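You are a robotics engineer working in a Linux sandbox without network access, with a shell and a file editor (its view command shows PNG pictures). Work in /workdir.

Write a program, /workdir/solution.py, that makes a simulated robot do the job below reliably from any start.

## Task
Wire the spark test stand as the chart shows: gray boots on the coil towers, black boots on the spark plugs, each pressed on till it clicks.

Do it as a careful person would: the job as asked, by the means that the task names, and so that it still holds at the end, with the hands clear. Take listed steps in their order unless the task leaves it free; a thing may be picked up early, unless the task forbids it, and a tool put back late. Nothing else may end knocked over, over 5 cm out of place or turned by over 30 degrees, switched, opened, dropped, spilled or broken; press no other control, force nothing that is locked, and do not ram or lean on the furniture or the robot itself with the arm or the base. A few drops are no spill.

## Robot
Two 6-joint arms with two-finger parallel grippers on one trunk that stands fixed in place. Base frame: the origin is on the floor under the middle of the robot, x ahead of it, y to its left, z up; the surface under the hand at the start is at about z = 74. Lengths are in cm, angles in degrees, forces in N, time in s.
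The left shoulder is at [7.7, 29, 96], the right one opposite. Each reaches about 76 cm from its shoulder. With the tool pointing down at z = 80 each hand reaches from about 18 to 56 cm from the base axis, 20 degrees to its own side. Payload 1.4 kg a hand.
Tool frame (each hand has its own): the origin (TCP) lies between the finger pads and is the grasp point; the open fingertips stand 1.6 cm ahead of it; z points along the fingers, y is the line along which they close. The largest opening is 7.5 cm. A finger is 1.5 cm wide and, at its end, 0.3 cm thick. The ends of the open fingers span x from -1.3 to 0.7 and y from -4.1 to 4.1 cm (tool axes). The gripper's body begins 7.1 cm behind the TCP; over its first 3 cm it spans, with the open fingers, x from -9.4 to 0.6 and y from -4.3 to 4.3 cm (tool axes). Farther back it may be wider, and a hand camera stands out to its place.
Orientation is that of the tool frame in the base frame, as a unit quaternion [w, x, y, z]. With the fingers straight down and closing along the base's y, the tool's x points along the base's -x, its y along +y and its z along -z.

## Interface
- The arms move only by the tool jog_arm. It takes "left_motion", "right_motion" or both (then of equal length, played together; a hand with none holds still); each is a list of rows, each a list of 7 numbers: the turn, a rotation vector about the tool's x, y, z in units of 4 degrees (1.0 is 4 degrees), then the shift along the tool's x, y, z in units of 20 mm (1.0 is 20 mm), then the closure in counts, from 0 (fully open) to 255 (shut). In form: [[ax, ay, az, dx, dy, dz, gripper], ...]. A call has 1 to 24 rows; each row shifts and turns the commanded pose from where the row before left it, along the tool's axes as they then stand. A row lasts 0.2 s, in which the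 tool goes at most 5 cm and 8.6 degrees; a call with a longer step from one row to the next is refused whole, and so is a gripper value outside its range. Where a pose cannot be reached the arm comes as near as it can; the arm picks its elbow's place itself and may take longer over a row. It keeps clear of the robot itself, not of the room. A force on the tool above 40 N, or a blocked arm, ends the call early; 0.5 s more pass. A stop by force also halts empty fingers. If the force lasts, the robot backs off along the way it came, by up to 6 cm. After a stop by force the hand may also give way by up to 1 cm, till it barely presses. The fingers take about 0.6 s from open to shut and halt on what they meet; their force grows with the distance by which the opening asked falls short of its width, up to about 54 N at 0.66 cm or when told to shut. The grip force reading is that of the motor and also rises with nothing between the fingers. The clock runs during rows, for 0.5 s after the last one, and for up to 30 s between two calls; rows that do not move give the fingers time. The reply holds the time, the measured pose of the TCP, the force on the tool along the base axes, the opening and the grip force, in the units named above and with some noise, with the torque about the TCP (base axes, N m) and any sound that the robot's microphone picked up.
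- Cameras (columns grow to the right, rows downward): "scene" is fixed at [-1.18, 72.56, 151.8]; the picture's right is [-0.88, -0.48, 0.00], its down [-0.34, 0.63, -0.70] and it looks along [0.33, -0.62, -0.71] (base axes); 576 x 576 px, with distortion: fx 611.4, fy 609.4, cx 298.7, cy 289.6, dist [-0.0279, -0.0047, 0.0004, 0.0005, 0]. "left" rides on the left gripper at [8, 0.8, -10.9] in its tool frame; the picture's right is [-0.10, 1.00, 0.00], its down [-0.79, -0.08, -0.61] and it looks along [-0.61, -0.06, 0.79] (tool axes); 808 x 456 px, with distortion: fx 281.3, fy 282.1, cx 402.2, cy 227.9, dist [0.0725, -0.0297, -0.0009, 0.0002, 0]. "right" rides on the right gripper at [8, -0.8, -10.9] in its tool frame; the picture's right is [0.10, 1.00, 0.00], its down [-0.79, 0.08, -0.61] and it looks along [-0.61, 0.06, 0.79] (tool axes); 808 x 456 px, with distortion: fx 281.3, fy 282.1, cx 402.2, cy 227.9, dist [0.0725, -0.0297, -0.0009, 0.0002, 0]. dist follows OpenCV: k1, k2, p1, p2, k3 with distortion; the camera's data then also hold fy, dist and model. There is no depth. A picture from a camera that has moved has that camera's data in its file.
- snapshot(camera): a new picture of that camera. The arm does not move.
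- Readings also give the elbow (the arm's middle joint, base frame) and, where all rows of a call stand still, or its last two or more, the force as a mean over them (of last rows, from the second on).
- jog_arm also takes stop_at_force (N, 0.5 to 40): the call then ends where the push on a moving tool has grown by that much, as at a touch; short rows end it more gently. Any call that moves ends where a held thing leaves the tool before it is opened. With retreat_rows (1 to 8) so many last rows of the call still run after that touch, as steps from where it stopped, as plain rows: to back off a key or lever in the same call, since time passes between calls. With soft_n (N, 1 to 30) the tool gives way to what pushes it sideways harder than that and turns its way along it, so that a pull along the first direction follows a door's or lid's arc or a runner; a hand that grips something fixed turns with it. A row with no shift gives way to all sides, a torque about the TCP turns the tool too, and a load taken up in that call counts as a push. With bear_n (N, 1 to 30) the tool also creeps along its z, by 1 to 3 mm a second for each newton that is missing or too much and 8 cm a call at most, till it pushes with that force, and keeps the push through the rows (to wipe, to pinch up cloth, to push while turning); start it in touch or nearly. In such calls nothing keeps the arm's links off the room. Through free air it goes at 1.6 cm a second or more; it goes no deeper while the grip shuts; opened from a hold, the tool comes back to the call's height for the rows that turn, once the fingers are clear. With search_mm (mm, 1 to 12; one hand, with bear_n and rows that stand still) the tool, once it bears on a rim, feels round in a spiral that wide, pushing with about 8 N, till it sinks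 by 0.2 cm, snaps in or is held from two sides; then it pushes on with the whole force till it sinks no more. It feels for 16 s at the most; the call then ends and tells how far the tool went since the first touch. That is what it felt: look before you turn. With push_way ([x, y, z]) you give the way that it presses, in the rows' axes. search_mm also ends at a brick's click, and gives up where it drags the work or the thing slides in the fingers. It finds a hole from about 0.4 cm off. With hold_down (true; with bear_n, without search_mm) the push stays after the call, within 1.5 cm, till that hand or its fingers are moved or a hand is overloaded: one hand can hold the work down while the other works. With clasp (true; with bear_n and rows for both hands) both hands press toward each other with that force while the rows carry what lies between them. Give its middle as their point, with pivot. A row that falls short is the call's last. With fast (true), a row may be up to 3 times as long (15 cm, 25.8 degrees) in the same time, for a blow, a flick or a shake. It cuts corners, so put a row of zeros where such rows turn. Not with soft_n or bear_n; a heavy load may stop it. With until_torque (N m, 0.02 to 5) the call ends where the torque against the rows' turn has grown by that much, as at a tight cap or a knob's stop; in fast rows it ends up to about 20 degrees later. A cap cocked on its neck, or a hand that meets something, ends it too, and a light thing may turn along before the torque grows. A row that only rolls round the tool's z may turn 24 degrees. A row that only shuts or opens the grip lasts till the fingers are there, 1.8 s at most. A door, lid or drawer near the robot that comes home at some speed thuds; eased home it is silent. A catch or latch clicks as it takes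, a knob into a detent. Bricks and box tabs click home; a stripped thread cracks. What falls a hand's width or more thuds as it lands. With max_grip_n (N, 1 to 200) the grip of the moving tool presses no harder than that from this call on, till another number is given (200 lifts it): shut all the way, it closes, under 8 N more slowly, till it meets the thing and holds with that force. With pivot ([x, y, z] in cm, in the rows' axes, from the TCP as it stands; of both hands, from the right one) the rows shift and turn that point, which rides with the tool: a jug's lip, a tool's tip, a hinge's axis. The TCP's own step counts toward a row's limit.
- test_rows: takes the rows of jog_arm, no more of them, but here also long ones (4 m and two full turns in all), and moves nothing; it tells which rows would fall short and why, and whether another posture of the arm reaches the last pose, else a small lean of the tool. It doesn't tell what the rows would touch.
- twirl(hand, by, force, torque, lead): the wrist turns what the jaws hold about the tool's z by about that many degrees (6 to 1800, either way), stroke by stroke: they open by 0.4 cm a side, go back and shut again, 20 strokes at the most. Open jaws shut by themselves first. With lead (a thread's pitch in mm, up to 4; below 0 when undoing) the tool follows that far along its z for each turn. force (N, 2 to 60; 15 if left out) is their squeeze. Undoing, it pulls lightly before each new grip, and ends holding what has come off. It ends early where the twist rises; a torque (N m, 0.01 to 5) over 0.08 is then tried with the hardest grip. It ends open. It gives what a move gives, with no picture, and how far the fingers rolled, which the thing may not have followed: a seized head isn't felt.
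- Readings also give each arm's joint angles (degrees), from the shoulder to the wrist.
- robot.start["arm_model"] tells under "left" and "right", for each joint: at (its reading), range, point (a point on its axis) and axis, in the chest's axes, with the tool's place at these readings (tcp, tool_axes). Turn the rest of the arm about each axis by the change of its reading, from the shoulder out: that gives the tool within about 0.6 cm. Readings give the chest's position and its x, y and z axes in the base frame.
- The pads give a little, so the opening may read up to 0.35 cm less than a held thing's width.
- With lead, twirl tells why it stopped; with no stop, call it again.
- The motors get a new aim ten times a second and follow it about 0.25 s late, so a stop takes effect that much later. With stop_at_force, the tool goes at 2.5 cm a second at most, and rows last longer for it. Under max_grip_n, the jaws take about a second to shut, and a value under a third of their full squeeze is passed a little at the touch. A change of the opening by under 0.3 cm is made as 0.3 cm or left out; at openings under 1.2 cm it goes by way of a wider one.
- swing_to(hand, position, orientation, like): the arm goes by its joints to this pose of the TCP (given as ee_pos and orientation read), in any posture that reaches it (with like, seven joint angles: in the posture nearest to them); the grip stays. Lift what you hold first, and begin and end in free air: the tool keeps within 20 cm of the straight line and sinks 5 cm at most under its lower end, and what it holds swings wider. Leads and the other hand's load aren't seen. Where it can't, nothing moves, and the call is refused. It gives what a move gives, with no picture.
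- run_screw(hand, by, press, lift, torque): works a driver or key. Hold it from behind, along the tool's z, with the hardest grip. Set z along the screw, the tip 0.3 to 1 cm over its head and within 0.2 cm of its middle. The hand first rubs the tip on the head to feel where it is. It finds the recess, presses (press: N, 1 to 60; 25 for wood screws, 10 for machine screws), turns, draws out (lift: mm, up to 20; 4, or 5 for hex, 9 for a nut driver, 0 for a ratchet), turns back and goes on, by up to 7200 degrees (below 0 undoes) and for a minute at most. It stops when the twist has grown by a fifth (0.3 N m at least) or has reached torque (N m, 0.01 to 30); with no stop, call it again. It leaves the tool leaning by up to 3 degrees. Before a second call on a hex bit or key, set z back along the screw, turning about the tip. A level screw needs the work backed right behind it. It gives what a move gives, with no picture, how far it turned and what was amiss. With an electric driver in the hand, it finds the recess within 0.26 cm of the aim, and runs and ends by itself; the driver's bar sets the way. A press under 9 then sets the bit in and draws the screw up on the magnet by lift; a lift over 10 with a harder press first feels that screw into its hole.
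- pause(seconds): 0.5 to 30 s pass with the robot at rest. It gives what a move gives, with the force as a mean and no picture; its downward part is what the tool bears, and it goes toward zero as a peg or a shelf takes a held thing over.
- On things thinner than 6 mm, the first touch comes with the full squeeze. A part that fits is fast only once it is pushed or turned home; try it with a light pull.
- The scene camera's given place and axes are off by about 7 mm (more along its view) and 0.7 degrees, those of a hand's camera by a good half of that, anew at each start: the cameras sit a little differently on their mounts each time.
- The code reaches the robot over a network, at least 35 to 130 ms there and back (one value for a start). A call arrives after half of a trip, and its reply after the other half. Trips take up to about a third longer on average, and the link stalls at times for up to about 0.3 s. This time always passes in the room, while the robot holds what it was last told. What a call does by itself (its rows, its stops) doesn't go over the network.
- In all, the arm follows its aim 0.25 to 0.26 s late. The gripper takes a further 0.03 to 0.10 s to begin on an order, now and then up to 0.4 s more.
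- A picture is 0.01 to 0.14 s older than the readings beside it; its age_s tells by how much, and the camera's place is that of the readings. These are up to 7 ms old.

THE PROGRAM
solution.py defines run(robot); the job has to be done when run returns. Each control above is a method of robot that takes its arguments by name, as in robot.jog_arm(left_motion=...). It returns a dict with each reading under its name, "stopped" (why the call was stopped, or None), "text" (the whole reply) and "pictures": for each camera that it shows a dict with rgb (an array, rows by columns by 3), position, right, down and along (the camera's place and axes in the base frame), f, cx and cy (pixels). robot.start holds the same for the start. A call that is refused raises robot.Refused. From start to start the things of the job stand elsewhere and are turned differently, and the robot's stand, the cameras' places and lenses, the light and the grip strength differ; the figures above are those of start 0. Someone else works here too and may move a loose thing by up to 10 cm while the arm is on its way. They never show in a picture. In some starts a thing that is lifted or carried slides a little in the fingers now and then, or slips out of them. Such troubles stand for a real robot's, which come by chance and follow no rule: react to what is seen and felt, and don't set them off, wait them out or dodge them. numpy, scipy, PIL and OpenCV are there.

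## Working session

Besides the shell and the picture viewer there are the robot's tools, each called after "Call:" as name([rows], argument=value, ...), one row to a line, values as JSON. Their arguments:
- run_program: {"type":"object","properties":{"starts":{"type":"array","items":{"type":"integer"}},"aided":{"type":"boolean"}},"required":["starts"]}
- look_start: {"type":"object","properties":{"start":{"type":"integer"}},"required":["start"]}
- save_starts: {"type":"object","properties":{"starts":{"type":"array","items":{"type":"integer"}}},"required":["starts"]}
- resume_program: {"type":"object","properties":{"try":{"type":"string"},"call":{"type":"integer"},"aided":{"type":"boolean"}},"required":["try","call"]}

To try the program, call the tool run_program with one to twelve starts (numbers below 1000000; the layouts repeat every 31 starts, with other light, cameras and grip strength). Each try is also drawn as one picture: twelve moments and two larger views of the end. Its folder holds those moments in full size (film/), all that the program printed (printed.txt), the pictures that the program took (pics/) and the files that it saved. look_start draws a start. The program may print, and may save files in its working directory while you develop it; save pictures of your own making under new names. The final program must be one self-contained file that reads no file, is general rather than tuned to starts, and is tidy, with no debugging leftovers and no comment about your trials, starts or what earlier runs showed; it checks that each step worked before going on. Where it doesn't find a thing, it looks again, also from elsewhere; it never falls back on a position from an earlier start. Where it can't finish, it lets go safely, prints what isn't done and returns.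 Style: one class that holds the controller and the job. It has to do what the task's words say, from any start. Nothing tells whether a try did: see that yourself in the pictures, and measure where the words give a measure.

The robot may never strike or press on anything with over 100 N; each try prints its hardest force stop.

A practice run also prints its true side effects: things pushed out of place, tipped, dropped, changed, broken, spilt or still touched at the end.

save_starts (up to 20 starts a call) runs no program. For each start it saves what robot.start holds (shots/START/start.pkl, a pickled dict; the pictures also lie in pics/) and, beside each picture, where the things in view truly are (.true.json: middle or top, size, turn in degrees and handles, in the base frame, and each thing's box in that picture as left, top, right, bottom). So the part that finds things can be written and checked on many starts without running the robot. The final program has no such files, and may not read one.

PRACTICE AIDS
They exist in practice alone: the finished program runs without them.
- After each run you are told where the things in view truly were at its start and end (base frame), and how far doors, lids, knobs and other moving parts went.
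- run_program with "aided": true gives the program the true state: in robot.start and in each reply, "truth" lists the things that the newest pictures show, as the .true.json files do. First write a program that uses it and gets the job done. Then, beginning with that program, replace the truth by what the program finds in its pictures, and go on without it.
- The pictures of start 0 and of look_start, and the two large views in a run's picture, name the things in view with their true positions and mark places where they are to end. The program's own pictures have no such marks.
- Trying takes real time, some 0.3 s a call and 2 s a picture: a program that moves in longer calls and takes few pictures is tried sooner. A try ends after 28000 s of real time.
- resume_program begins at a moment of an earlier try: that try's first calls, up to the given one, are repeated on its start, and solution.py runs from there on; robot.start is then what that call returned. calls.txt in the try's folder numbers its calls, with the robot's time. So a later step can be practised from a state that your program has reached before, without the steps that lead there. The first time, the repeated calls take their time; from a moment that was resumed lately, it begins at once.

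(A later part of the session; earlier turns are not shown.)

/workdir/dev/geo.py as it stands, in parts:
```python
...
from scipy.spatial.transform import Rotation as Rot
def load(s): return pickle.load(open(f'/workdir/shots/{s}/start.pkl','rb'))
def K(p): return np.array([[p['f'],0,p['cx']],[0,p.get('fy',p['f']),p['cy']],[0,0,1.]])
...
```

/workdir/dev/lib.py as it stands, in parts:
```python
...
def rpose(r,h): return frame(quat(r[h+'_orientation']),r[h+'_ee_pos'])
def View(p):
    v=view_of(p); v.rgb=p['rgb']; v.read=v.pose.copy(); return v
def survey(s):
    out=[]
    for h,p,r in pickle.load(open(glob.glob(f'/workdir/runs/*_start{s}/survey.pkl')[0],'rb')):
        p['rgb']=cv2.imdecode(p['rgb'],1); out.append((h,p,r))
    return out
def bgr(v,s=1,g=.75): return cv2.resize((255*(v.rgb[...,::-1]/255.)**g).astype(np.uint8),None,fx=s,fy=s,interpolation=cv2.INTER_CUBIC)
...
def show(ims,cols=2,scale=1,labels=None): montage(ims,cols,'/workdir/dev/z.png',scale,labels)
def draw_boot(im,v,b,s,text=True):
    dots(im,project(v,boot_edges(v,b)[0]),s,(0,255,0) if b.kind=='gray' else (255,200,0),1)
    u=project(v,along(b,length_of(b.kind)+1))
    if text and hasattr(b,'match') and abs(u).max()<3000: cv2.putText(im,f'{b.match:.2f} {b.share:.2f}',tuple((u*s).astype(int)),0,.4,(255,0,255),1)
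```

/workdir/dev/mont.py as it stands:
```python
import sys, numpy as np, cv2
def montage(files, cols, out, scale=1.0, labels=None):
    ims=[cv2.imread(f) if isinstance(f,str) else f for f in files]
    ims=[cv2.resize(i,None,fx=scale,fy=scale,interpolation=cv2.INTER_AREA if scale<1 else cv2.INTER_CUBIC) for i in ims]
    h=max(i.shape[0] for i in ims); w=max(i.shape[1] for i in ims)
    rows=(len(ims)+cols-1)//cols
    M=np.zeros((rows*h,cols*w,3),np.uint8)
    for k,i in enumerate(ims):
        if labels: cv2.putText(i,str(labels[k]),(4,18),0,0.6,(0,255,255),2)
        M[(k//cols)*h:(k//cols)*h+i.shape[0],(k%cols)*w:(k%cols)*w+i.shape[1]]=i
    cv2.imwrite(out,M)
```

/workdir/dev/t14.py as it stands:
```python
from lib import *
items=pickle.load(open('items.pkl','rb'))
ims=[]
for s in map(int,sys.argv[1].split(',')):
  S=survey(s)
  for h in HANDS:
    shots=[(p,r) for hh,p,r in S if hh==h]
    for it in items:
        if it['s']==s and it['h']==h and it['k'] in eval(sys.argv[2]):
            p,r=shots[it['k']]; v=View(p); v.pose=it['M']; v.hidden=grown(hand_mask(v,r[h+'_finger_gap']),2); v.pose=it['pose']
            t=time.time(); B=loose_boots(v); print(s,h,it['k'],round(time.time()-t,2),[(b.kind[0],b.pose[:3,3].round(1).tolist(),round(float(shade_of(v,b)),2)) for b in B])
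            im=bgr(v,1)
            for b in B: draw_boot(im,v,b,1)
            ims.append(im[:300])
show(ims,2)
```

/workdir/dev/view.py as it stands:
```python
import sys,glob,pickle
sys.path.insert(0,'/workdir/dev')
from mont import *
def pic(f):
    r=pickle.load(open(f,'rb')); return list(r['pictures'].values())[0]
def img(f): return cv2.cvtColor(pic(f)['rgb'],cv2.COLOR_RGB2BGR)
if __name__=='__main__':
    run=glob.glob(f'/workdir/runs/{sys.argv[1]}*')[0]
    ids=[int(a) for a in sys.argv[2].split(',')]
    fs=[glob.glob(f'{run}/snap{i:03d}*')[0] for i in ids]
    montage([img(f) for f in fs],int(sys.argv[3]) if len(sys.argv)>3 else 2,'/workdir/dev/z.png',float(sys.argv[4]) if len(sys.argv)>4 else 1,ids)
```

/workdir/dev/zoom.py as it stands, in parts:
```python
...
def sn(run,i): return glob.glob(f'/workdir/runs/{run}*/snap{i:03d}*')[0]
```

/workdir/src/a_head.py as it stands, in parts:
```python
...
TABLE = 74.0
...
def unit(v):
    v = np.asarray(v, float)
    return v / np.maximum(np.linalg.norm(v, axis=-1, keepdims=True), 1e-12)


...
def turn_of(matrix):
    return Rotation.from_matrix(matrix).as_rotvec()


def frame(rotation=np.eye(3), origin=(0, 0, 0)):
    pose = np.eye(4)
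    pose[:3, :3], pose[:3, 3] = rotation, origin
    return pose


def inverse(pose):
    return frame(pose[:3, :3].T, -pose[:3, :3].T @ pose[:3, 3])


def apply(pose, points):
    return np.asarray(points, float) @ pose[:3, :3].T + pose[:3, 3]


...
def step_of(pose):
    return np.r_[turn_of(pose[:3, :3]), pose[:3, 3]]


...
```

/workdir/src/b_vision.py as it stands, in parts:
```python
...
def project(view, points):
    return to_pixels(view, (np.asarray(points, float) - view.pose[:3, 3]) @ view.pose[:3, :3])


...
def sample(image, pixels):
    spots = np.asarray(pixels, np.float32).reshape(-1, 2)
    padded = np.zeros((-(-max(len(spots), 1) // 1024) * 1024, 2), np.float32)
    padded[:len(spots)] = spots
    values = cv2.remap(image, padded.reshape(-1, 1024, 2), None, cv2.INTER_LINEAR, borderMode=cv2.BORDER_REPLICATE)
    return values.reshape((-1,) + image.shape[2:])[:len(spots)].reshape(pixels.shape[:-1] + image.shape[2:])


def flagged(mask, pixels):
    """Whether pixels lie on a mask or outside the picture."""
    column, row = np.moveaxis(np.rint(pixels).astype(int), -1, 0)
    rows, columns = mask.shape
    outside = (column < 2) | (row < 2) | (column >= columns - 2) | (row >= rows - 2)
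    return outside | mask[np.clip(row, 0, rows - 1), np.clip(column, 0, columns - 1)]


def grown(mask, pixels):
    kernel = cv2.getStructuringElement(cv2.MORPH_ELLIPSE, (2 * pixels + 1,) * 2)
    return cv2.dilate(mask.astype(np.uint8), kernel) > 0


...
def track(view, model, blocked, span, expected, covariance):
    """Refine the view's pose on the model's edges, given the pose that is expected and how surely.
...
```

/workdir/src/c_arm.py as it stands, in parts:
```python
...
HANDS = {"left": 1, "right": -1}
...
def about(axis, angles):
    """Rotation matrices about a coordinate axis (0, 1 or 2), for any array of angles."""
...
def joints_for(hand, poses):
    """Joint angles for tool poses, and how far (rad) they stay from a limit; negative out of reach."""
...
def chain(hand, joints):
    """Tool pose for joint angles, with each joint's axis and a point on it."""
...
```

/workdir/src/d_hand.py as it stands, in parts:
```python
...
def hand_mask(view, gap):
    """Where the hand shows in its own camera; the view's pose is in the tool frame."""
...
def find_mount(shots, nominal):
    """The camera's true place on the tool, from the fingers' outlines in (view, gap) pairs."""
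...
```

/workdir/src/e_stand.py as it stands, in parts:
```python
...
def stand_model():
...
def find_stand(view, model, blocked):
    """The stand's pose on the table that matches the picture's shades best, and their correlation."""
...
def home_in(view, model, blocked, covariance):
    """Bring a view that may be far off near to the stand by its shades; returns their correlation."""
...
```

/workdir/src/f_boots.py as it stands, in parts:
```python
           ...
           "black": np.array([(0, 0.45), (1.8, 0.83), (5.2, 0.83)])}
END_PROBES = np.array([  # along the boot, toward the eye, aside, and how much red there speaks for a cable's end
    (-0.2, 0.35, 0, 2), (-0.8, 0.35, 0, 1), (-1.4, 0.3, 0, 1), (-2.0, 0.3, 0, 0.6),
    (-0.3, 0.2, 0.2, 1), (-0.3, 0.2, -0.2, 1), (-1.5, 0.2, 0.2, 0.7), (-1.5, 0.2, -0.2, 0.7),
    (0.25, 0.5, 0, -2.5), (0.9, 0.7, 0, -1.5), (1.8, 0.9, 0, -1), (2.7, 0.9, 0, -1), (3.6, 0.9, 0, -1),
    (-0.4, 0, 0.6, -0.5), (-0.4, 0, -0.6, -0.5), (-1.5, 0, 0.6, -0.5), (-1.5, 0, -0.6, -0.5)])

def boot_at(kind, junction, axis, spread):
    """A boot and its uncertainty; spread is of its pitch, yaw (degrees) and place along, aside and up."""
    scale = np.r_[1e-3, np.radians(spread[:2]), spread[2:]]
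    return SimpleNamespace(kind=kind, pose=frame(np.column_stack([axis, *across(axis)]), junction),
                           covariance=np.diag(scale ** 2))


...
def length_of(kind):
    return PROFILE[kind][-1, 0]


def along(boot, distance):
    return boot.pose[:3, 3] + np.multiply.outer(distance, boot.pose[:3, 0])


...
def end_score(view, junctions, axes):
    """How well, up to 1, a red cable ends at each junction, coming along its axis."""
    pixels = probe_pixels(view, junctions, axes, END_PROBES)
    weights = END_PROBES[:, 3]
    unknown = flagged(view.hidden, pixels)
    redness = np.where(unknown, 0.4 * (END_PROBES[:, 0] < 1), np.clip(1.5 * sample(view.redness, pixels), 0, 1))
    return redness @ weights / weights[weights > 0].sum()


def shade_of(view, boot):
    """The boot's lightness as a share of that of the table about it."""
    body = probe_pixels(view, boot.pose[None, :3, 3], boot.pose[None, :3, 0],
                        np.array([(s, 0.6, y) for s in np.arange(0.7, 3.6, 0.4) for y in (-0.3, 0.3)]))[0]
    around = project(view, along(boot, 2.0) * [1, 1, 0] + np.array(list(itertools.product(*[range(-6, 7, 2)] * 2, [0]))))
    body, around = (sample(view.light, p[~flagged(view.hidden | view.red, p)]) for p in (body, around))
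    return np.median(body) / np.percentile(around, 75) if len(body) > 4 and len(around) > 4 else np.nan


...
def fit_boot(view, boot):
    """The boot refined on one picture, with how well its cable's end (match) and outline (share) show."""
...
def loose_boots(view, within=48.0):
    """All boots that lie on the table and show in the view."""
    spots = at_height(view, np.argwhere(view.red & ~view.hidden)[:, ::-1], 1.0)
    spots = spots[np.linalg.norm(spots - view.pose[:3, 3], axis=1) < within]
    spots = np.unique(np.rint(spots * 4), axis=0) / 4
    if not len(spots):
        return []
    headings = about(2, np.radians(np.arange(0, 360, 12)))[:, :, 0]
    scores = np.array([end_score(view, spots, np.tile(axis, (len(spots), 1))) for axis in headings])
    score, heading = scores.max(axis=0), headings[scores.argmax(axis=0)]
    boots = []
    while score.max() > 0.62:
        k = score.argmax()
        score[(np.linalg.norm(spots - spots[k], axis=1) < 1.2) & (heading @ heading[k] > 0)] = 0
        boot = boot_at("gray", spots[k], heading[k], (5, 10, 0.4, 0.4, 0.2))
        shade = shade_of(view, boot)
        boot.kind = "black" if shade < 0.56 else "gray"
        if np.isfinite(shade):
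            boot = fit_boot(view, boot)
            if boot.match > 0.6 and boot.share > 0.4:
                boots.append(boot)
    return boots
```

View /workdir/dev/z.png

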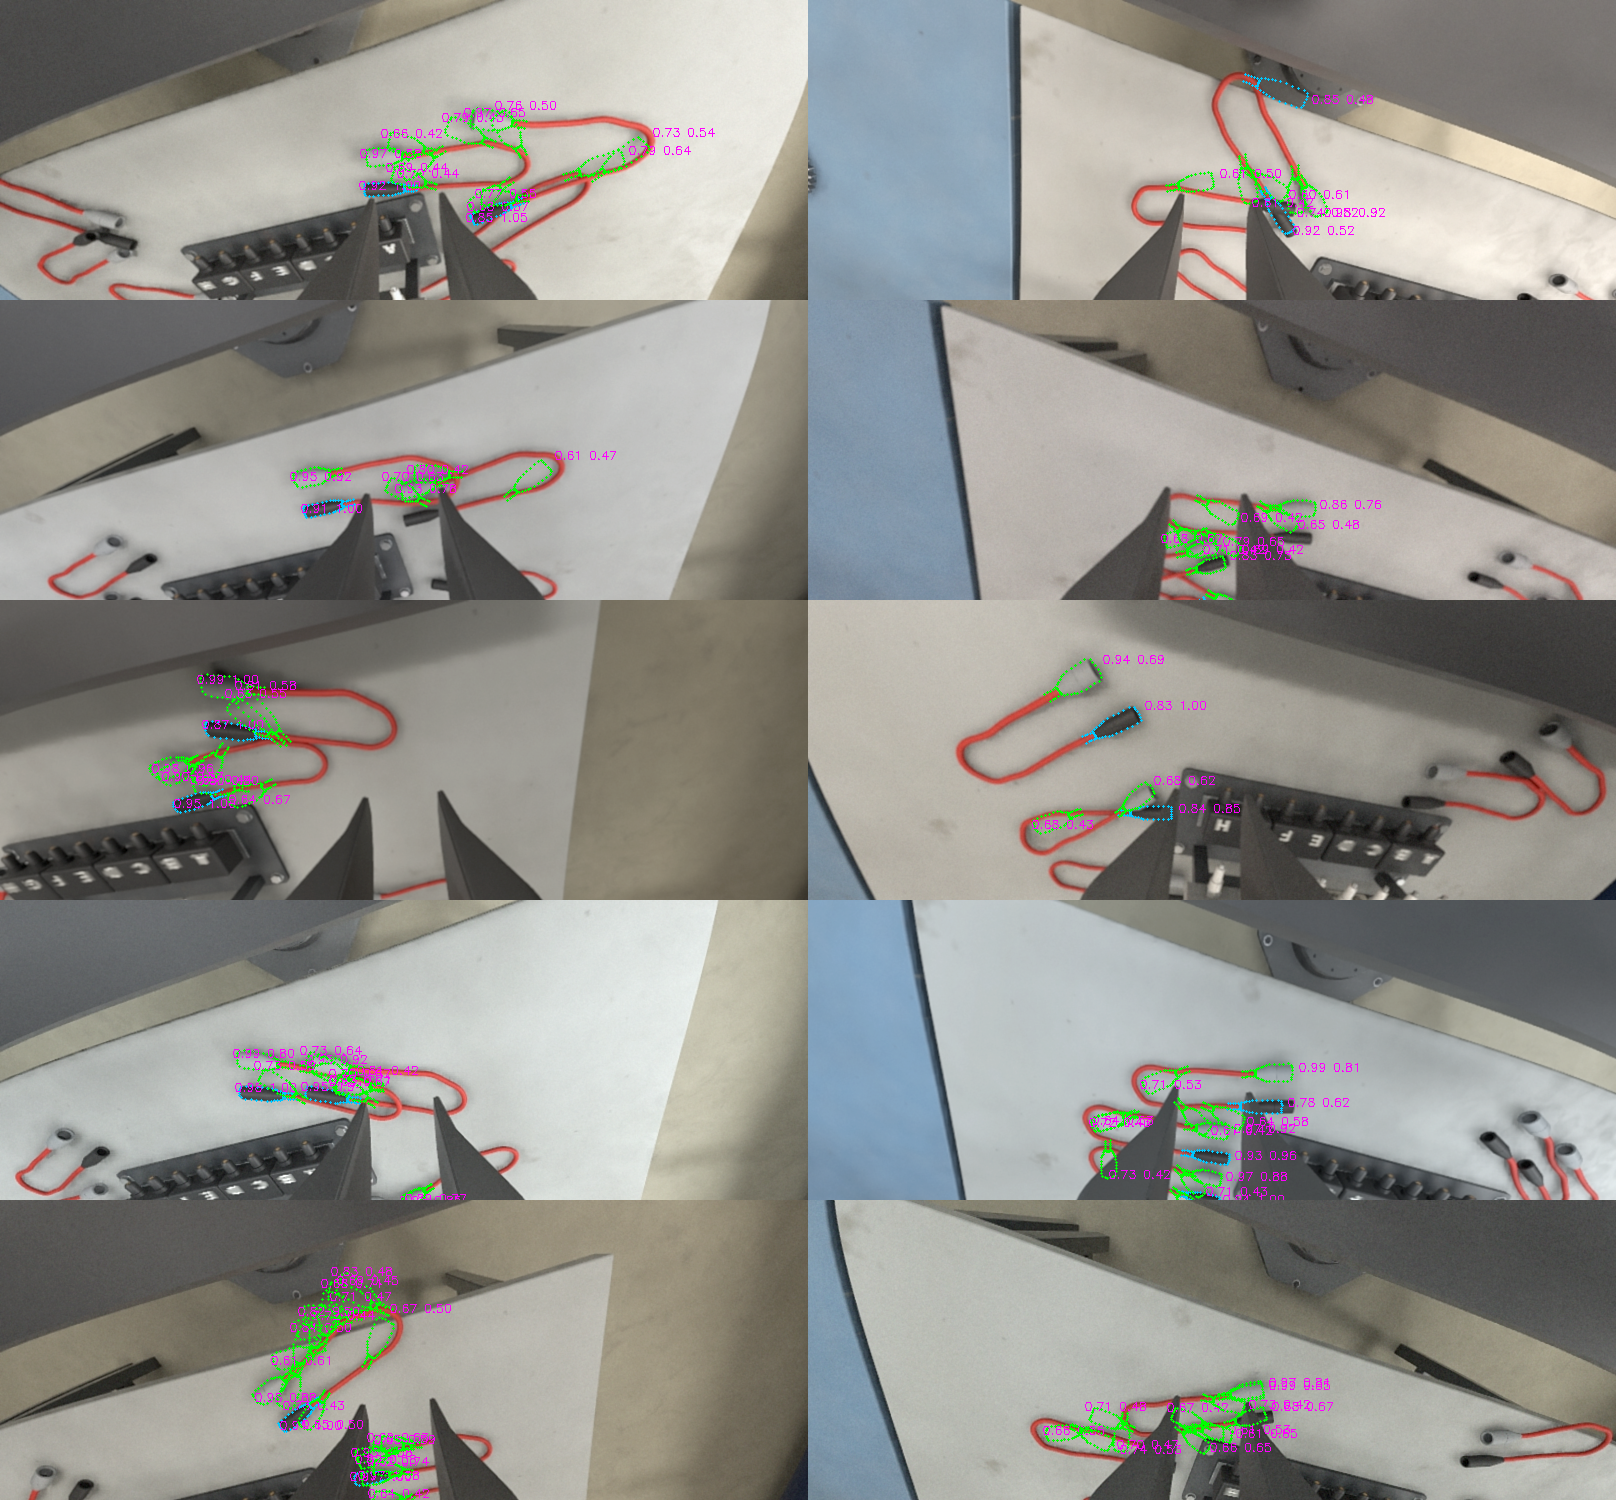

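View /workdir/start0/pics/000_scene.png

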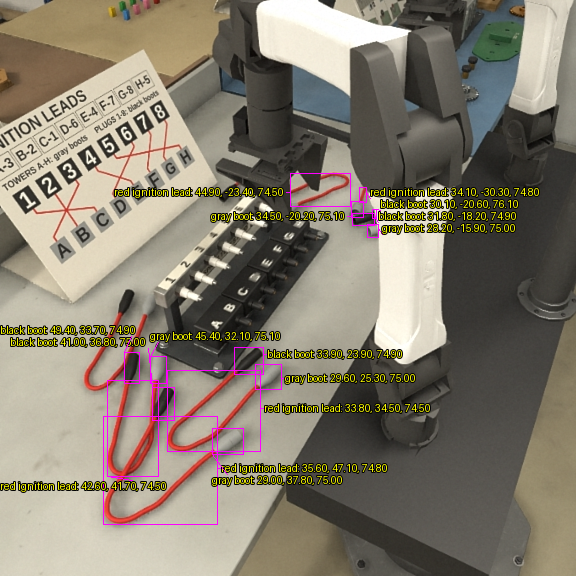

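```bash
cd /workdir; python - <<'E'
import re
s=open('src/f_boots.py').read()
a=s.index('END_PROBES'); b=s.index('def boot_at')
s=s[:a]+'''END_PROBES = np.array([  # along the boot, toward the eye, aside; weight: red is due if it is positive, else none is
    (-0.2, 0.35, 0, 3), (-0.7, 0.35, 0, 2), (-1.3, 0.3, 0, 1.5), (-1.9, 0.3, 0, 0.6),
    (0.25, 0.5, 0, -3), (0.7, 0.65, 0, -2), (1.4, 0.9, 0, -1), (2.5, 0.9, 0, -0.7), (3.5, 0.9, 0, -0.5),
    *((s, toward, side * aside, weight) for side in (1, -1) for s, toward, aside, weight in (
        (-0.25, 0.25, 0.2, 1.5), (-1.2, 0.25, 0.2, 1), (0.3, 0.35, 0.35, -2), (0.9, 0.5, 0.55, -1.5),
        (1.6, 0.5, 0.75, -0.8), (-0.3, 0, 0.6, -0.5), (-1.3, 0, 0.6, -0.4)))])


'''+s[b:]
a=s.index('    weights = END_PROBES'); b=s.index('def shade_of')
s=s[:a]+'''    weights = END_PROBES[:, 3]
    miss = np.abs(np.clip(2 * sample(view.redness, pixels) - 0.3, 0, 1) - (weights > 0))
    return 1 - np.where(flagged(view.hidden, pixels), 0.5 * (END_PROBES[:, 0] < 1), miss) @ np.abs(weights) / 10


'''+s[b:]
s=s.replace("(np.linalg.norm(spots - spots[k], axis=1) < 1.2) & (heading @ heading[k] > 0)","np.linalg.norm(spots - spots[k], axis=1) < 1.0")
s=s.replace("while score.max() > 0.62","while score.max() > 0.55")
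open('src/f_boots.py','w').write(s)
E
cd dev; python t14.py 0,2,3,5,6 '(2,)'
```

```text
2 left 2 1.13 [('g', [9.4, 29.7, 1.0], 0.87), ('b', [22.0, 17.2, 1.0], 0.28), ('b', [13.2, 27.6, 1.0], 0.27), ('b', [-2.1, 27.1, 1.0], 0.29), ('g', [17.9, 18.4, 1.0], 0.78), ('g', [-11.2, 15.1, 1.0], 0.81), ('g', [-6.6, 27.1, 1.0], 0.88), ('g', [-4.5, 26.2, 0.9], 0.43), ('g', [-6.7, 27.3, 1.1], 0.81), ('g', [-11.3, 15.3, 1.1], 0.96), ('g', [21.6, 17.5, 1.2], 0.44), ('g', [-2.0, 27.3, 1.1], 0.29)]
6 right 2 0.77 [('b', [6.7, -27.1, 1.0], 0.29), ('g', [15.9, -20.2, 1.0], 0.73), ('b', [20.0, -19.8, 1.0], 0.26), ('g', [25.3, -27.6, 0.9], 0.82), ('b', [29.2, -27.4, 1.0], 0.21), ('g', [3.2, -27.4, 1.0], 0.92), ('g', [-8.3, -18.3, 1.0], 0.85), ('b', [-4.5, -16.6, 1.0], 0.35), ('g', [2.1, -28.1, 1.0], 0.91), ('g', [-7.6, -18.7, 1.1], 0.78), ('g', [1.9, -30.3, 1.1], 0.81), ('g', [-2.9, -29.9, 0.9], 0.95), ('b', [29.1, -27.6, 1.1], 0.23), ('g', [16.1, -20.4, 1.2], 0.73), ('g', [6.4, -27.3, 1.1], 0.57)]
```

```bash
cd /workdir; cat dev/arm0.py; cat dev/t13.py; cat dev/zoom.py; sed -n 1,60p dev/e8.py
```

```text
from lib import *
from scipy.optimize import least_squares
items=[it for it in pickle.load(open('items.pkl','rb')) if not (it['s']==1 and it['k'] in (('005',18),('010',0)))]
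starts=sorted({it['s'] for it in items})
def torques(h,q):
    T,A,P=chain(h,q); com=apply(T,[-3.5,0,-10.0])
    pts=[(P[1]+P[2])/2,(P[2]+P[3])/2,P[4],com]; ms=[1.4,1.0,.5,.7]; first=[1,2,3,5]
    return np.array([sum(m*np.cross(A[j],p-P[j])@(-9.81*Z)/100 for p,m,f in zip(pts,ms,first) if f>=j) for j in range(6)])
for it in items:
    it['q']=joints_for(it['h'],it['T'])[0]; it['tau']=torques(it['h'],it['q']); it['T0']=chain(it['h'],it['q'])[0]
if __name__=='__main__':
  print(np.array([it['tau'] for it in items[:6]]))
  def res(x,mode,raw=False):
    glob=x[:18]; out=[]; pri=[glob[:6]/(.02 if 'sag' in mode else 1e-6),glob[6:12]/(.02 if 'play' in mode else 1e-6),glob[12:]/np.repeat([.01,.2],3)/(1 if 'gm' in mode else 1e-6)]
    for i,s in enumerate(starts):
        b=x[18+27*i:18+27*(i+1)]; St=frame(about(2,b[2]),[b[0],b[1],74])
        for j,h in enumerate(HANDS):
            a=b[3+12*j:15+12*j]; pri+=[a[:6]/.03,a[6:]/np.repeat([.005,.07],3)]
            for it in items:
                if it['s']==s and it['h']==h:
                    dq=a[:6]+glob[:6]*it['tau']+glob[6:12]*np.tanh(it['tau']/.05)
                    T=chain(h,it['q']+dq)[0]@inverse(it['T0'])@it['T']
                    e=step_of(inverse(T@it['M']@nudge(a[6:]+glob[12:]))@St@it['pose']@inverse(it['M']@nudge(a[6:]+glob[12:]))@it['M']@nudge(a[6:]+glob[12:]))
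                    out.append(e)
    if raw: return np.array(out)
    return np.r_[(np.array(out)/np.repeat([.005,.15],3)).ravel(),np.concatenate(pri)]
  x=np.zeros(18+27*len(starts))
  for i,s in enumerate(starts):
    it=[it for it in items if it['s']==s][0]; St=it['T']@it['M']@inverse(it['pose']); x[18+27*i:18+27*i+2]=St[:2,3]
  from scipy.sparse import lil_matrix
  for mode in ([],['sag'],['sag','play'],['sag','play','gm']):
    for k in range(3):
        r=res(x,mode); J=np.array([(res(x+1e-6*e,mode)-r)/1e-6 for e in np.eye(len(x))]).T if k==0 else J
        w=1/np.sqrt(1+(r/3)**2); w[len(items)*6:]=1
        x-=np.linalg.lstsq(J*w[:,None],r*w,rcond=None)[0]
    e=res(x,mode,True); print(mode,'rms',np.sqrt((e**2).mean(0))*np.repeat([57.3,1],3),'mad',1.48*np.median(abs(e),0)*np.repeat([57.3,1],3),'\n sag',np.degrees(x[:6]),'play',np.degrees(x[6:12]),'gm',x[12:18]*np.repeat([57.3,1],3))
  for i,s in enumerate(starts):
    b=x[18+27*i:18+27*(i+1)]; print(s,b[:2],round(np.degrees(b[2]),1),np.degrees(b[3:9]),np.degrees(b[15:21]),np.degrees(b[9:12]),b[12:15])
  order=[it for s in starts for h in HANDS for it in items if it['s']==s and it['h']==h]
  for it,ee in zip(order,e):
    if np.abs(ee/np.repeat([.005,.15],3)).max()>2.6: print(it['s'],it['h'],it['k'],ee*np.repeat([57.3,1],3),np.degrees(it['q']).round(),it['tau'])
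from lib import *
L=[('005',0),('005',1),('005',3),('005',12),('008',0),('008',4),('009',1),('009',2),('009',4),('009',10),('010',0),('010',4)]
montage([zoom(img(sn(r,i)),320,120,490,290,2.3,.7,0) for r,i in L],4,'/workdir/dev/z.png',1,[f'{r} {i}' for r,i in L])
import sys,glob
sys.path.insert(0,'/workdir/dev')
from view import *
def zoom(im,x0,y0,x1,y1,s,gamma=1.0,grid=20):
    c=im[y0:y1,x0:x1]
    c=(255*(c/255.)**gamma).astype(np.uint8)
    c=cv2.resize(c,None,fx=s,fy=s,interpolation=cv2.INTER_CUBIC)
    if grid:
        for x in range((x0//grid+1)*grid,x1,grid):
            X=int((x-x0+.5)*s); cv2.line(c,(X,0),(X,8),(0,255,255),1); cv2.putText(c,str(x),(X-12,20),0,0.35,(0,255,255),1)
        for y in range((y0//grid+1)*grid,y1,grid):
            Y=int((y-y0+.5)*s); cv2.line(c,(0,Y),(8,Y),(0,255,255),1); cv2.putText(c,str(y),(10,Y+4),0,0.35,(0,255,255),1)
    return c
def sn(run,i): return glob.glob(f'/workdir/runs/{run}*/snap{i:03d}*')[0]
def both(d,T,grip):
    rows={h:d.rows(h,mirrored(h,T)[:3,3],mirrored(h,T)[:3,:3],4.5,8,grip) for h in HANDS}
    n=max(len(r) for r in rows.values())+1
    for h in rows: rows[h]+=[[0,0,0,0,0,0,grip]]*(n-len(rows[h]))
    d.last=d.r.jog_arm(left_motion=rows['left'],right_motion=rows['right'])
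    for h in HANDS:
        d.report(h)
        if d.last['stopped'] or 'out of reach' in d.last['text']: d.cmd[h]=d.pose(h)
    for h in HANDS:
        r=d.r.snapshot(camera=h); p=dict(r['pictures'][h]); p['rgb']=cv2.imencode('.png',p['rgb'])[1]
        LOG.append((h,p,{k:v for k,v in d.last.items() if k!='pictures'}))
LOG=[]
def run(robot):
    d=Dev(robot); t=time.time()
    for p,a,g in [((25,15,96),(0,15),255),((25,30,96),(-10,-5),140),((42,42,95),(-90,5),255),((51,36,92),(-65,20),255),((32,26,88),(-60,30),140),((24,13,90),(0,30,-25),190)]:
        both(d,frame(attitude(*a),p),g)
    pickle.dump(LOG,open('survey.pkl','wb'))
    import sys; print('real',t,time.time(),os.cpu_count())
```

```bash
cd /workdir/dev; python t13.py
```

```text
(no output)
```

View /workdir/dev/z.png

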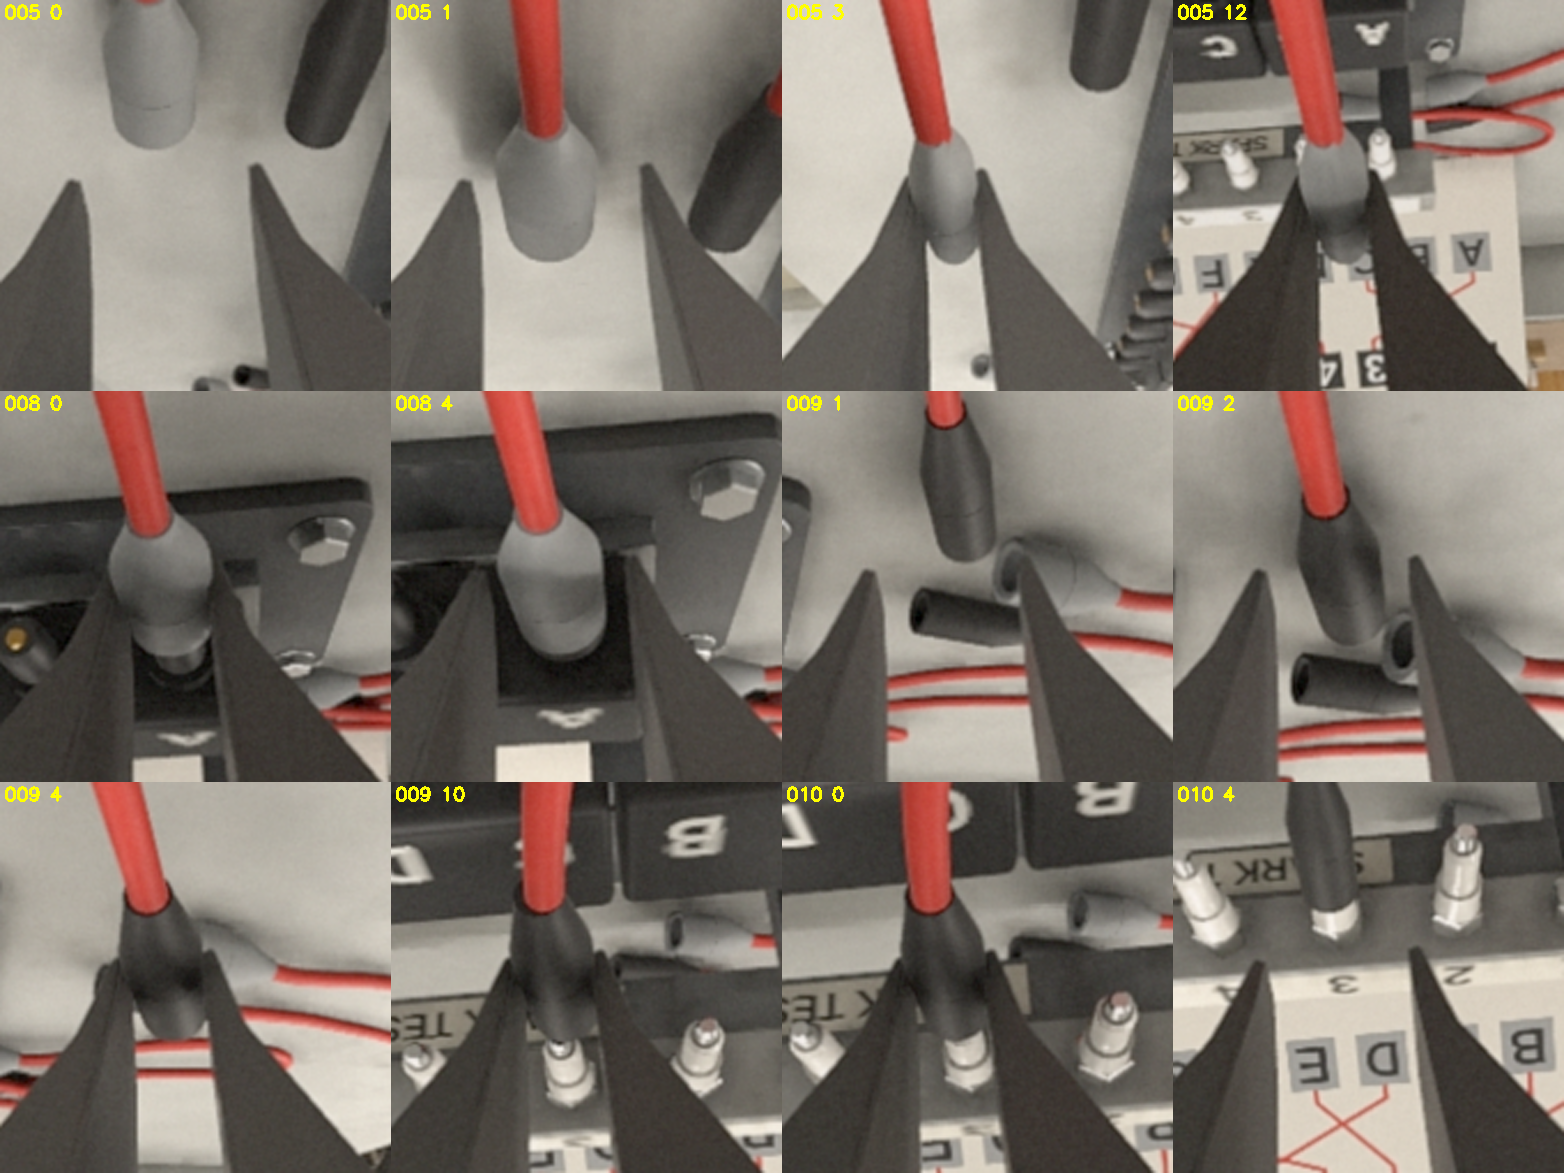

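```bash
cd /workdir/dev; python - <<'E'
import json,glob,numpy as np
S={}
for f in glob.glob('/workdir/shots/*/pics/*.true.json'):
    d=json.load(open(f))
    for t in (d if isinstance(d,list) else d.get('things',[])):
        S.setdefault(t['name'],[]).append(t)
for k,v in S.items(): print(k,len(v),v[0])
for k in S:
    if 'boot' in k: print(k,np.percentile([t['size'] for t in S[k]],[0,10,50,90,100],axis=0))
import pickle
it=pickle.load(open('items.pkl','rb'))
print([(i['s'],i['h'][0],i['k']) for i in it if i['s']==1])
print(it[0].keys())
E
cat view.py | head -30
```

```text
red ignition lead 558 {'name': 'red ignition lead', 'centre': [22.9, 21.6, 74.5], 'corners': [[26.1, 28.1, 74.4], [23.6, 28.2, 74.4], [18.7, 14.5, 75.0], [22.9, 13.3, 74.9]], 'top_z': 75.1, 'box': [190, 367, 260, 401]}
gray boot 465 {'name': 'gray boot', 'centre': [18.2, 12.7, 75.0], 'size': [2.1, 2.0, 4.2], 'yaw': 11.0, 'tilt': 90, 'foot_top_z': [74.0, 76.1], 'box': [260, 381, 280, 392]}
black boot 465 {'name': 'black boot', 'centre': [22.3, 11.0, 74.9], 'size': [1.8, 1.7, 5.2], 'yaw': 163.0, 'tilt': 90, 'foot_top_z': [74.0, 75.8], 'box': [258, 361, 282, 372]}
gray boot [[2.1 2.  4.2]
 [2.1 2.  4.2]
 [2.1 2.  4.2]
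 [2.1 2.  4.2]
 [2.1 2.  4.2]]
black boot [[1.8 1.7 5.2]
 [1.8 1.7 5.2]
 [1.8 1.7 5.2]
 [1.8 1.7 5.2]
 [1.8 1.7 5.2]]
[(1, 'l', ('004', 0)), (1, 'l', ('004', 1)), (1, 'l', ('004', 2)), (1, 'l', ('004', 3)), (1, 'l', ('004', 4)), (1, 'l', ('004', 5)), (1, 'l', ('004', 6)), (1, 'l', ('004', 8)), (1, 'l', ('004', 11)), (1, 'r', ('004', 13)), (1, 'r', ('004', 14)), (1, 'r', ('004', 17)), (1, 'l', ('005', 3)), (1, 'l', ('005', 6)), (1, 'l', ('005', 9)), (1, 'l', ('005', 12)), (1, 'l', ('005', 15)), (1, 'l', ('005', 18)), (1, 'r', ('005', 4)), (1, 'l', ('008', 0)), (1, 'l', ('009', 6)), (1, 'l', ('009', 10)), (1, 'l', ('010', 0)), (1, 'l', ('010', 4)), (1, 'l', ('010', 5))]
dict_keys(['s', 'h', 'k', 'rgb', 'pose', 'bl', 'T', 'M', 'q', 'pic'])
import sys,glob,pickle
sys.path.insert(0,'/workdir/dev')
from mont import *
def pic(f):
    r=pickle.load(open(f,'rb')); return list(r['pictures'].values())[0]
def img(f): return cv2.cvtColor(pic(f)['rgb'],cv2.COLOR_RGB2BGR)
if __name__=='__main__':
    run=glob.glob(f'/workdir/runs/{sys.argv[1]}*')[0]
    ids=[int(a) for a in sys.argv[2].split(',')]
    fs=[glob.glob(f'{run}/snap{i:03d}*')[0] for i in ids]
    montage([img(f) for f in fs],int(sys.argv[3]) if len(sys.argv)>3 else 2,'/workdir/dev/z.png',float(sys.argv[4]) if len(sys.argv)>4 else 1,ids)
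```

```bash
cd /workdir; sed -i 's/^PROFILE = .*/PROFILE = {"gray": np.array([(0, 0.45), (1.5, 1.025), (4.2, 1.025)]),/; s/^           "black": np.array.*/           "black": np.array([(0, 0.45), (1.8, 0.875), (5.2, 0.875)])}/' src/f_boots.py
cat > dev/t15.py <<'E'
from lib import *
items=pickle.load(open('items.pkl','rb'))
M=[i for i in items if i['s']==1 and i['h']=='left'][0]['M']
L=[('005',0,'gray'),('005',1,'gray'),('005',3,'gray'),('005',12,'gray'),('008',0,'gray'),('008',4,'gray'),('009',1,'black'),('009',2,'black'),('009',4,'black'),('009',10,'black'),('010',0,'black'),('010',4,'black')]
ims=[]
for run,i,kind in L:
    r=pickle.load(open(sn(run,i),'rb')); v=View(r['pictures']['left']); rd=r['read']; T=rpose(rd,'left'); v.pose=M
    v.hidden=grown(hand_mask(v,rd['left_finger_gap']),1)
    pitch=np.degrees(np.arcsin(T[0,2] if abs(T[0,0])>.6 else -T[2,0]))
    ax=unit(np.array([-np.cos(np.radians(pitch)),0,np.sin(np.radians(pitch))])); up=np.array([-np.sin(np.radians(pitch)),0,-np.cos(np.radians(pitch))])
    far=(run,i) in(('005',0),('009',1),('010',4))
    b=boot_at(kind,-ax*length_of(kind)/2-up*(0.9+far*3.5),ax,(4,4,.4+far,.3+far*.5,.25+far))
    t=time.time(); f=fit_boot(v,b)
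    d=apply(inverse(b.pose),along(f,np.array([0,length_of(kind)])))
    J=np.c_[-np.cross(np.eye(3),[length_of(kind),0,0]).T*-1,np.eye(3)]
    print(run,i,round(pitch),rd['left_finger_gap'],d.round(2).tolist(),f.match.__round__(2),f.share.__round__(2),'mouth sd',np.sqrt(np.diag(J@f.covariance@J.T)),round(time.time()-t,2))
    im=bgr(v,3.2,.7); draw_boot(im,v,f,3.2,False); c=project(v,along(f,1.5))*3.2; x,y=int(c[0]),int(c[1]); ims.append(im[max(y-200,0):max(y-200,0)+390,x-150:x+150])
show(ims,6)
E
cd dev; python t15.py
```

```text
005 0 30 3.7 [[-0.45, -0.09, -0.37], [3.73, 0.34, -0.38]] 1.0 0.96 mouth sd [0.17 0.03 0.11] 0.03
005 1 30 3.7 [[-0.39, -0.1, 0.14], [3.79, 0.31, 0.13]] 1.0 0.96 mouth sd [0.14 0.02 0.07] 0.02
005 3 30 1.22 [[-0.0, -0.03, 0.25], [4.2, -0.03, 0.3]] 0.85 0.18 mouth sd [0.24 0.11 0.12] 0.02
005 12 30 1.22 [[-0.36, -0.13, 0.02], [3.84, -0.25, 0.04]] 0.85 0.73 mouth sd [0.17 0.06 0.11] 0.02
008 0 30 1.87 [[-0.31, -0.03, 0.06], [3.89, 0.03, 0.09]] 1.0 1.0 mouth sd [0.17 0.05 0.08] 0.02
008 4 29 3.11 [[-0.63, -0.04, -0.11], [3.57, 0.01, 0.04]] 1.0 1.0 mouth sd [0.14 0.03 0.06] 0.02
009 1 27 3.11 [[1.12, -0.3, -0.22], [6.3, -0.27, 0.25]] 1.0 1.0 mouth sd [0.25 0.03 0.13] 0.02
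009 2 27 3.11 [[-0.23, -0.16, 0.01], [4.96, -0.23, -0.34]] 1.0 0.62 mouth sd [0.15 0.04 0.08] 0.02
009 4 28 1.68 [[-0.02, -0.04, 0.09], [5.18, -0.07, 0.2]] 1.0 0.83 mouth sd [0.2  0.09 0.3 ] 0.02
009 10 30 1.64 [[-0.32, -0.18, -0.01], [4.86, 0.21, -0.13]] 1.0 0.85 mouth sd [0.18 0.06 0.09] 0.02
010 0 30 1.64 [[-0.01, -0.08, 0.19], [5.19, 0.09, 0.39]] 1.0 1.08 mouth sd [0.19 0.05 0.08] 0.02
010 4 30 3.15 [[0.79, 0.2, 0.54], [5.95, 0.26, -0.13]] 1.0 0.68 mouth sd [0.23 0.04 0.21] 0.02
```

View /workdir/dev/z.png

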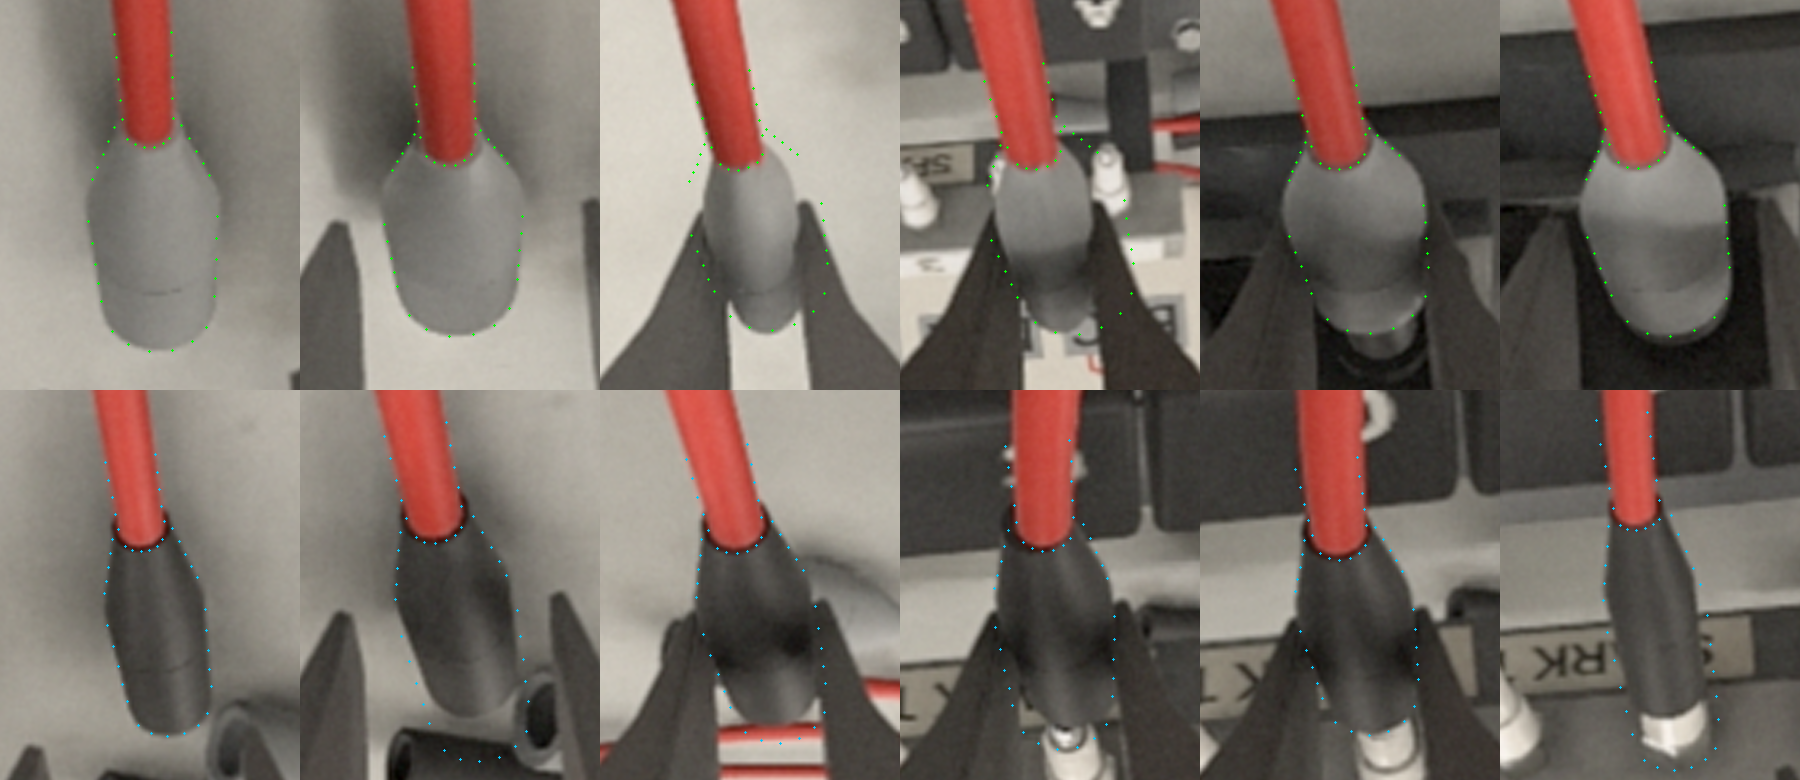

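```bash
cd /workdir; cat > src/g_calib.py <<'E'


# ------------------------------------------------------------- calibration
# The unknowns: each arm's six joint errors, then the stand's place and yaw in the base frame.

ERROR_SPREAD = np.r_[np.tile(np.radians([1.8, 0.6, 0.7, 2.5, 2.0, 2.2]), 2), 30, 30, 0.2, 0.2]
ERROR_MEAN = np.r_[np.zeros(12), 39, 0, TABLE, 0]
UNMODELLED = np.diag(np.repeat([np.radians(0.3), 0.17], 3) ** 2)


def stand_pose(errors):
    return frame(about(2, errors[15]), errors[12:15])


def joint_errors(errors, hand):
    return errors[:6] if hand == "left" else errors[6:12]


def camera_pose(errors, hand, joints, mount):
    """A hand camera's pose in the stand's frame, and how it moves in its own axes with the unknowns."""
    tool, spins, points = chain(hand, joints + joint_errors(errors, hand))
    pose, jacobian = tool @ mount, np.zeros((16, 6))
    joint_errors(jacobian, hand)[:] = np.hstack([spins, np.cross(spins, pose[:3, 3] - points)])
    jacobian[12:15, 3:] = -np.eye(3)
    jacobian[15] = -np.r_[Z, np.cross(Z, pose[:3, 3] - errors[12:15])]
    return inverse(stand_pose(errors)) @ pose, np.kron(np.eye(2), pose[:3, :3].T) @ jacobian.T


def calibrate(errors, sightings):
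    """The unknowns that explain the cameras' sightings of the stand, outliers aside, and their covariance."""
    prior = np.diag(ERROR_SPREAD ** -2.0)
    for tolerance in (300, 100, 30, 15, 15):
        information, pull = prior.copy(), prior @ (ERROR_MEAN - errors)
        for seen in sightings:
            pose, jacobian = camera_pose(errors, seen.hand, seen.joints, seen.mount)
            miss = step_of(inverse(pose) @ seen.pose)
            weighted = jacobian.T @ seen.weight / (1 + miss @ seen.weight @ miss / tolerance)
            information, pull = information + weighted @ jacobian, pull + weighted @ miss
        errors = errors + np.linalg.solve(information, pull)
    return errors, np.linalg.inv(information)


def register(view, model, blocked, expected, covariance):
    """Place a view on the stand, searching more widely if need be. Returns the edges' information or None."""
    reach = np.linalg.norm(expected[:3, 3] - [5, np.clip(expected[1, 3], -15, 15), 5])
    doubt = view.focal[0] * np.sqrt(np.trace(covariance[:2, :2]) + np.trace(covariance[3:5, 3:5]) / reach ** 2)
    results = []
    for spread in [covariance] * (doubt < 9) + [covariance + 25 * UNMODELLED]:
        view.pose, starts = expected, [expected]
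        if spread is not covariance:
            if home_in(view, model, blocked, spread) < 0.5:
                break
            starts = [frame(origin=shift * Y) @ view.pose for shift in (0, 4, -4)]
        for view.pose in starts:
            share, count, information = track(view, model, blocked, 10, expected, spread)
            if share > 0.55 and count >= 30:
                results.append((share, view.pose, information))
        if results and max(result[0] for result in results) > 0.7:
            break
    _, view.pose, information = max(results, key=lambda result: result[0], default=(0, expected, None))
    view.share = max([result[0] for result in results], default=0)
    return information
E
cat > dev/t16.py <<'E'
from lib import *
model=stand_model(); OUT=[]
for s in map(int,sys.argv[1].split(',')):
    st=pickle.load(open(f'/workdir/shots/{s}/start.pkl','rb')); S=survey(s)
    errors=ERROR_MEAN.copy(); seen=[]; cov=np.diag(ERROR_SPREAD**2)
    best=[]
    for h in HANDS:
        v=View(st['pictures'][h]); nominal=inverse(rpose(st,h))@v.pose; v.pose=nominal; bl=grown(hand_mask(v,7.5),6)|v.red; v.pose=v.read
        best.append(find_stand(v,model,bl)+(h,))
    best.sort(key=lambda b:-b[1]); P=best[0][0]; errors[12:]=[*P[:3,3],turn_of(P[:3,:3])[2]]; cov[12:,12:]=np.diag([1,1,.04,.003])
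    for h in [b[2] for b in best]:
        shots=[(st['pictures'][h],st)]+[(p,r) for hh,p,r in S if hh==h]
        V=[(View(p),r[h+'_finger_gap']) for p,r in shots]; nominal=inverse(rpose(st,h))@V[0][0].pose
        M,q=find_mount([V[0],V[2],V[3]],nominal); M6,q6=find_mount(V,nominal); print(s,h,'mount',round(q,2),step_of(inverse(M6)@M)*np.repeat([57.3,1],3))
        for k in (0,2,3,4,1,5,6):
            v,gap=V[k]; t=time.time()
            joints=joints_for(h,v.read@inverse(nominal))[0]; v.pose=M; v.hidden=grown(hand_mask(v,gap),2)
            e,J=camera_pose(errors,h,joints,M)
            info=register(v,model,v.hidden|grown(v.red,3),e,J@cov@J.T+UNMODELLED)
            if info is not None:
                seen.append(SimpleNamespace(hand=h,joints=joints,mount=M,pose=v.pose,weight=info@np.linalg.inv(4*np.eye(6)+UNMODELLED@info)))
                errors,cov=calibrate(errors,seen)
            e2=camera_pose(errors,h,joints,M)[0]
            if len(sys.argv)>2: print('  ',k,round(v.share,2),step_of(inverse(e)@v.pose)*np.repeat([57.3,1],3),step_of(inverse(e2)@v.pose)*np.repeat([57.3,1],3),round(time.time()-t,1))
            else: print(f'{v.share:.2f}/{np.linalg.norm((e2-v.pose)[:3,3]):.2f}',end=' ')
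            OUT.append(dict(s=s,h=h,k=k,pic=shots[k][0],pose=v.pose,hidden=np.packbits(v.hidden),share=v.share))
        print()
    for o in OUT:
        if o['s']==s: o['stand']=stand_pose(errors)
    print(s,'stand',errors[12:15],np.degrees(errors[15]).round(1),np.degrees(errors[:12]))
pickle.dump(OUT,open('placed.pkl','wb'))
E
cd dev; python t16.py 0 v; python t16.py 0,2,3,5,6,7,9,10
```

```text
0 left mount 0.51 [ 0.36  0.25  0.06 -0.05  0.17 -0.26]
0 left mount 0.51 [ 0.36  0.25  0.06 -0.05  0.17 -0.26]Traceback (most recent call last):
  File "/workdir/dev/t16.py", line 19, in <module>
    info=register(v,model,v.hidden|grown(v.red,3),e,J@cov@J.T+UNMODELLED)
  File "/workdir/src/g_calib.py", line 48, in register
    for spread in [covariance] * (doubt < 9) + [covariance + 25 * UNMODELLED]:
                  ~~~~~~~~~~~~~^~~~~~~~~~~~~
TypeError: can't multiply sequence by non-int of type 'numpy.bool'
Traceback (most recent call last):
  File "/workdir/dev/t16.py", line 19, in <module>
    info=register(v,model,v.hidden|grown(v.red,3),e,J@cov@J.T+UNMODELLED)
  File "/workdir/src/g_calib.py", line 48, in register
    for spread in [covariance] * (doubt < 9) + [covariance + 25 * UNMODELLED]:
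                  ~~~~~~~~~~~~~^~~~~~~~~~~~~
TypeError: can't multiply sequence by non-int of type 'numpy.bool'
```

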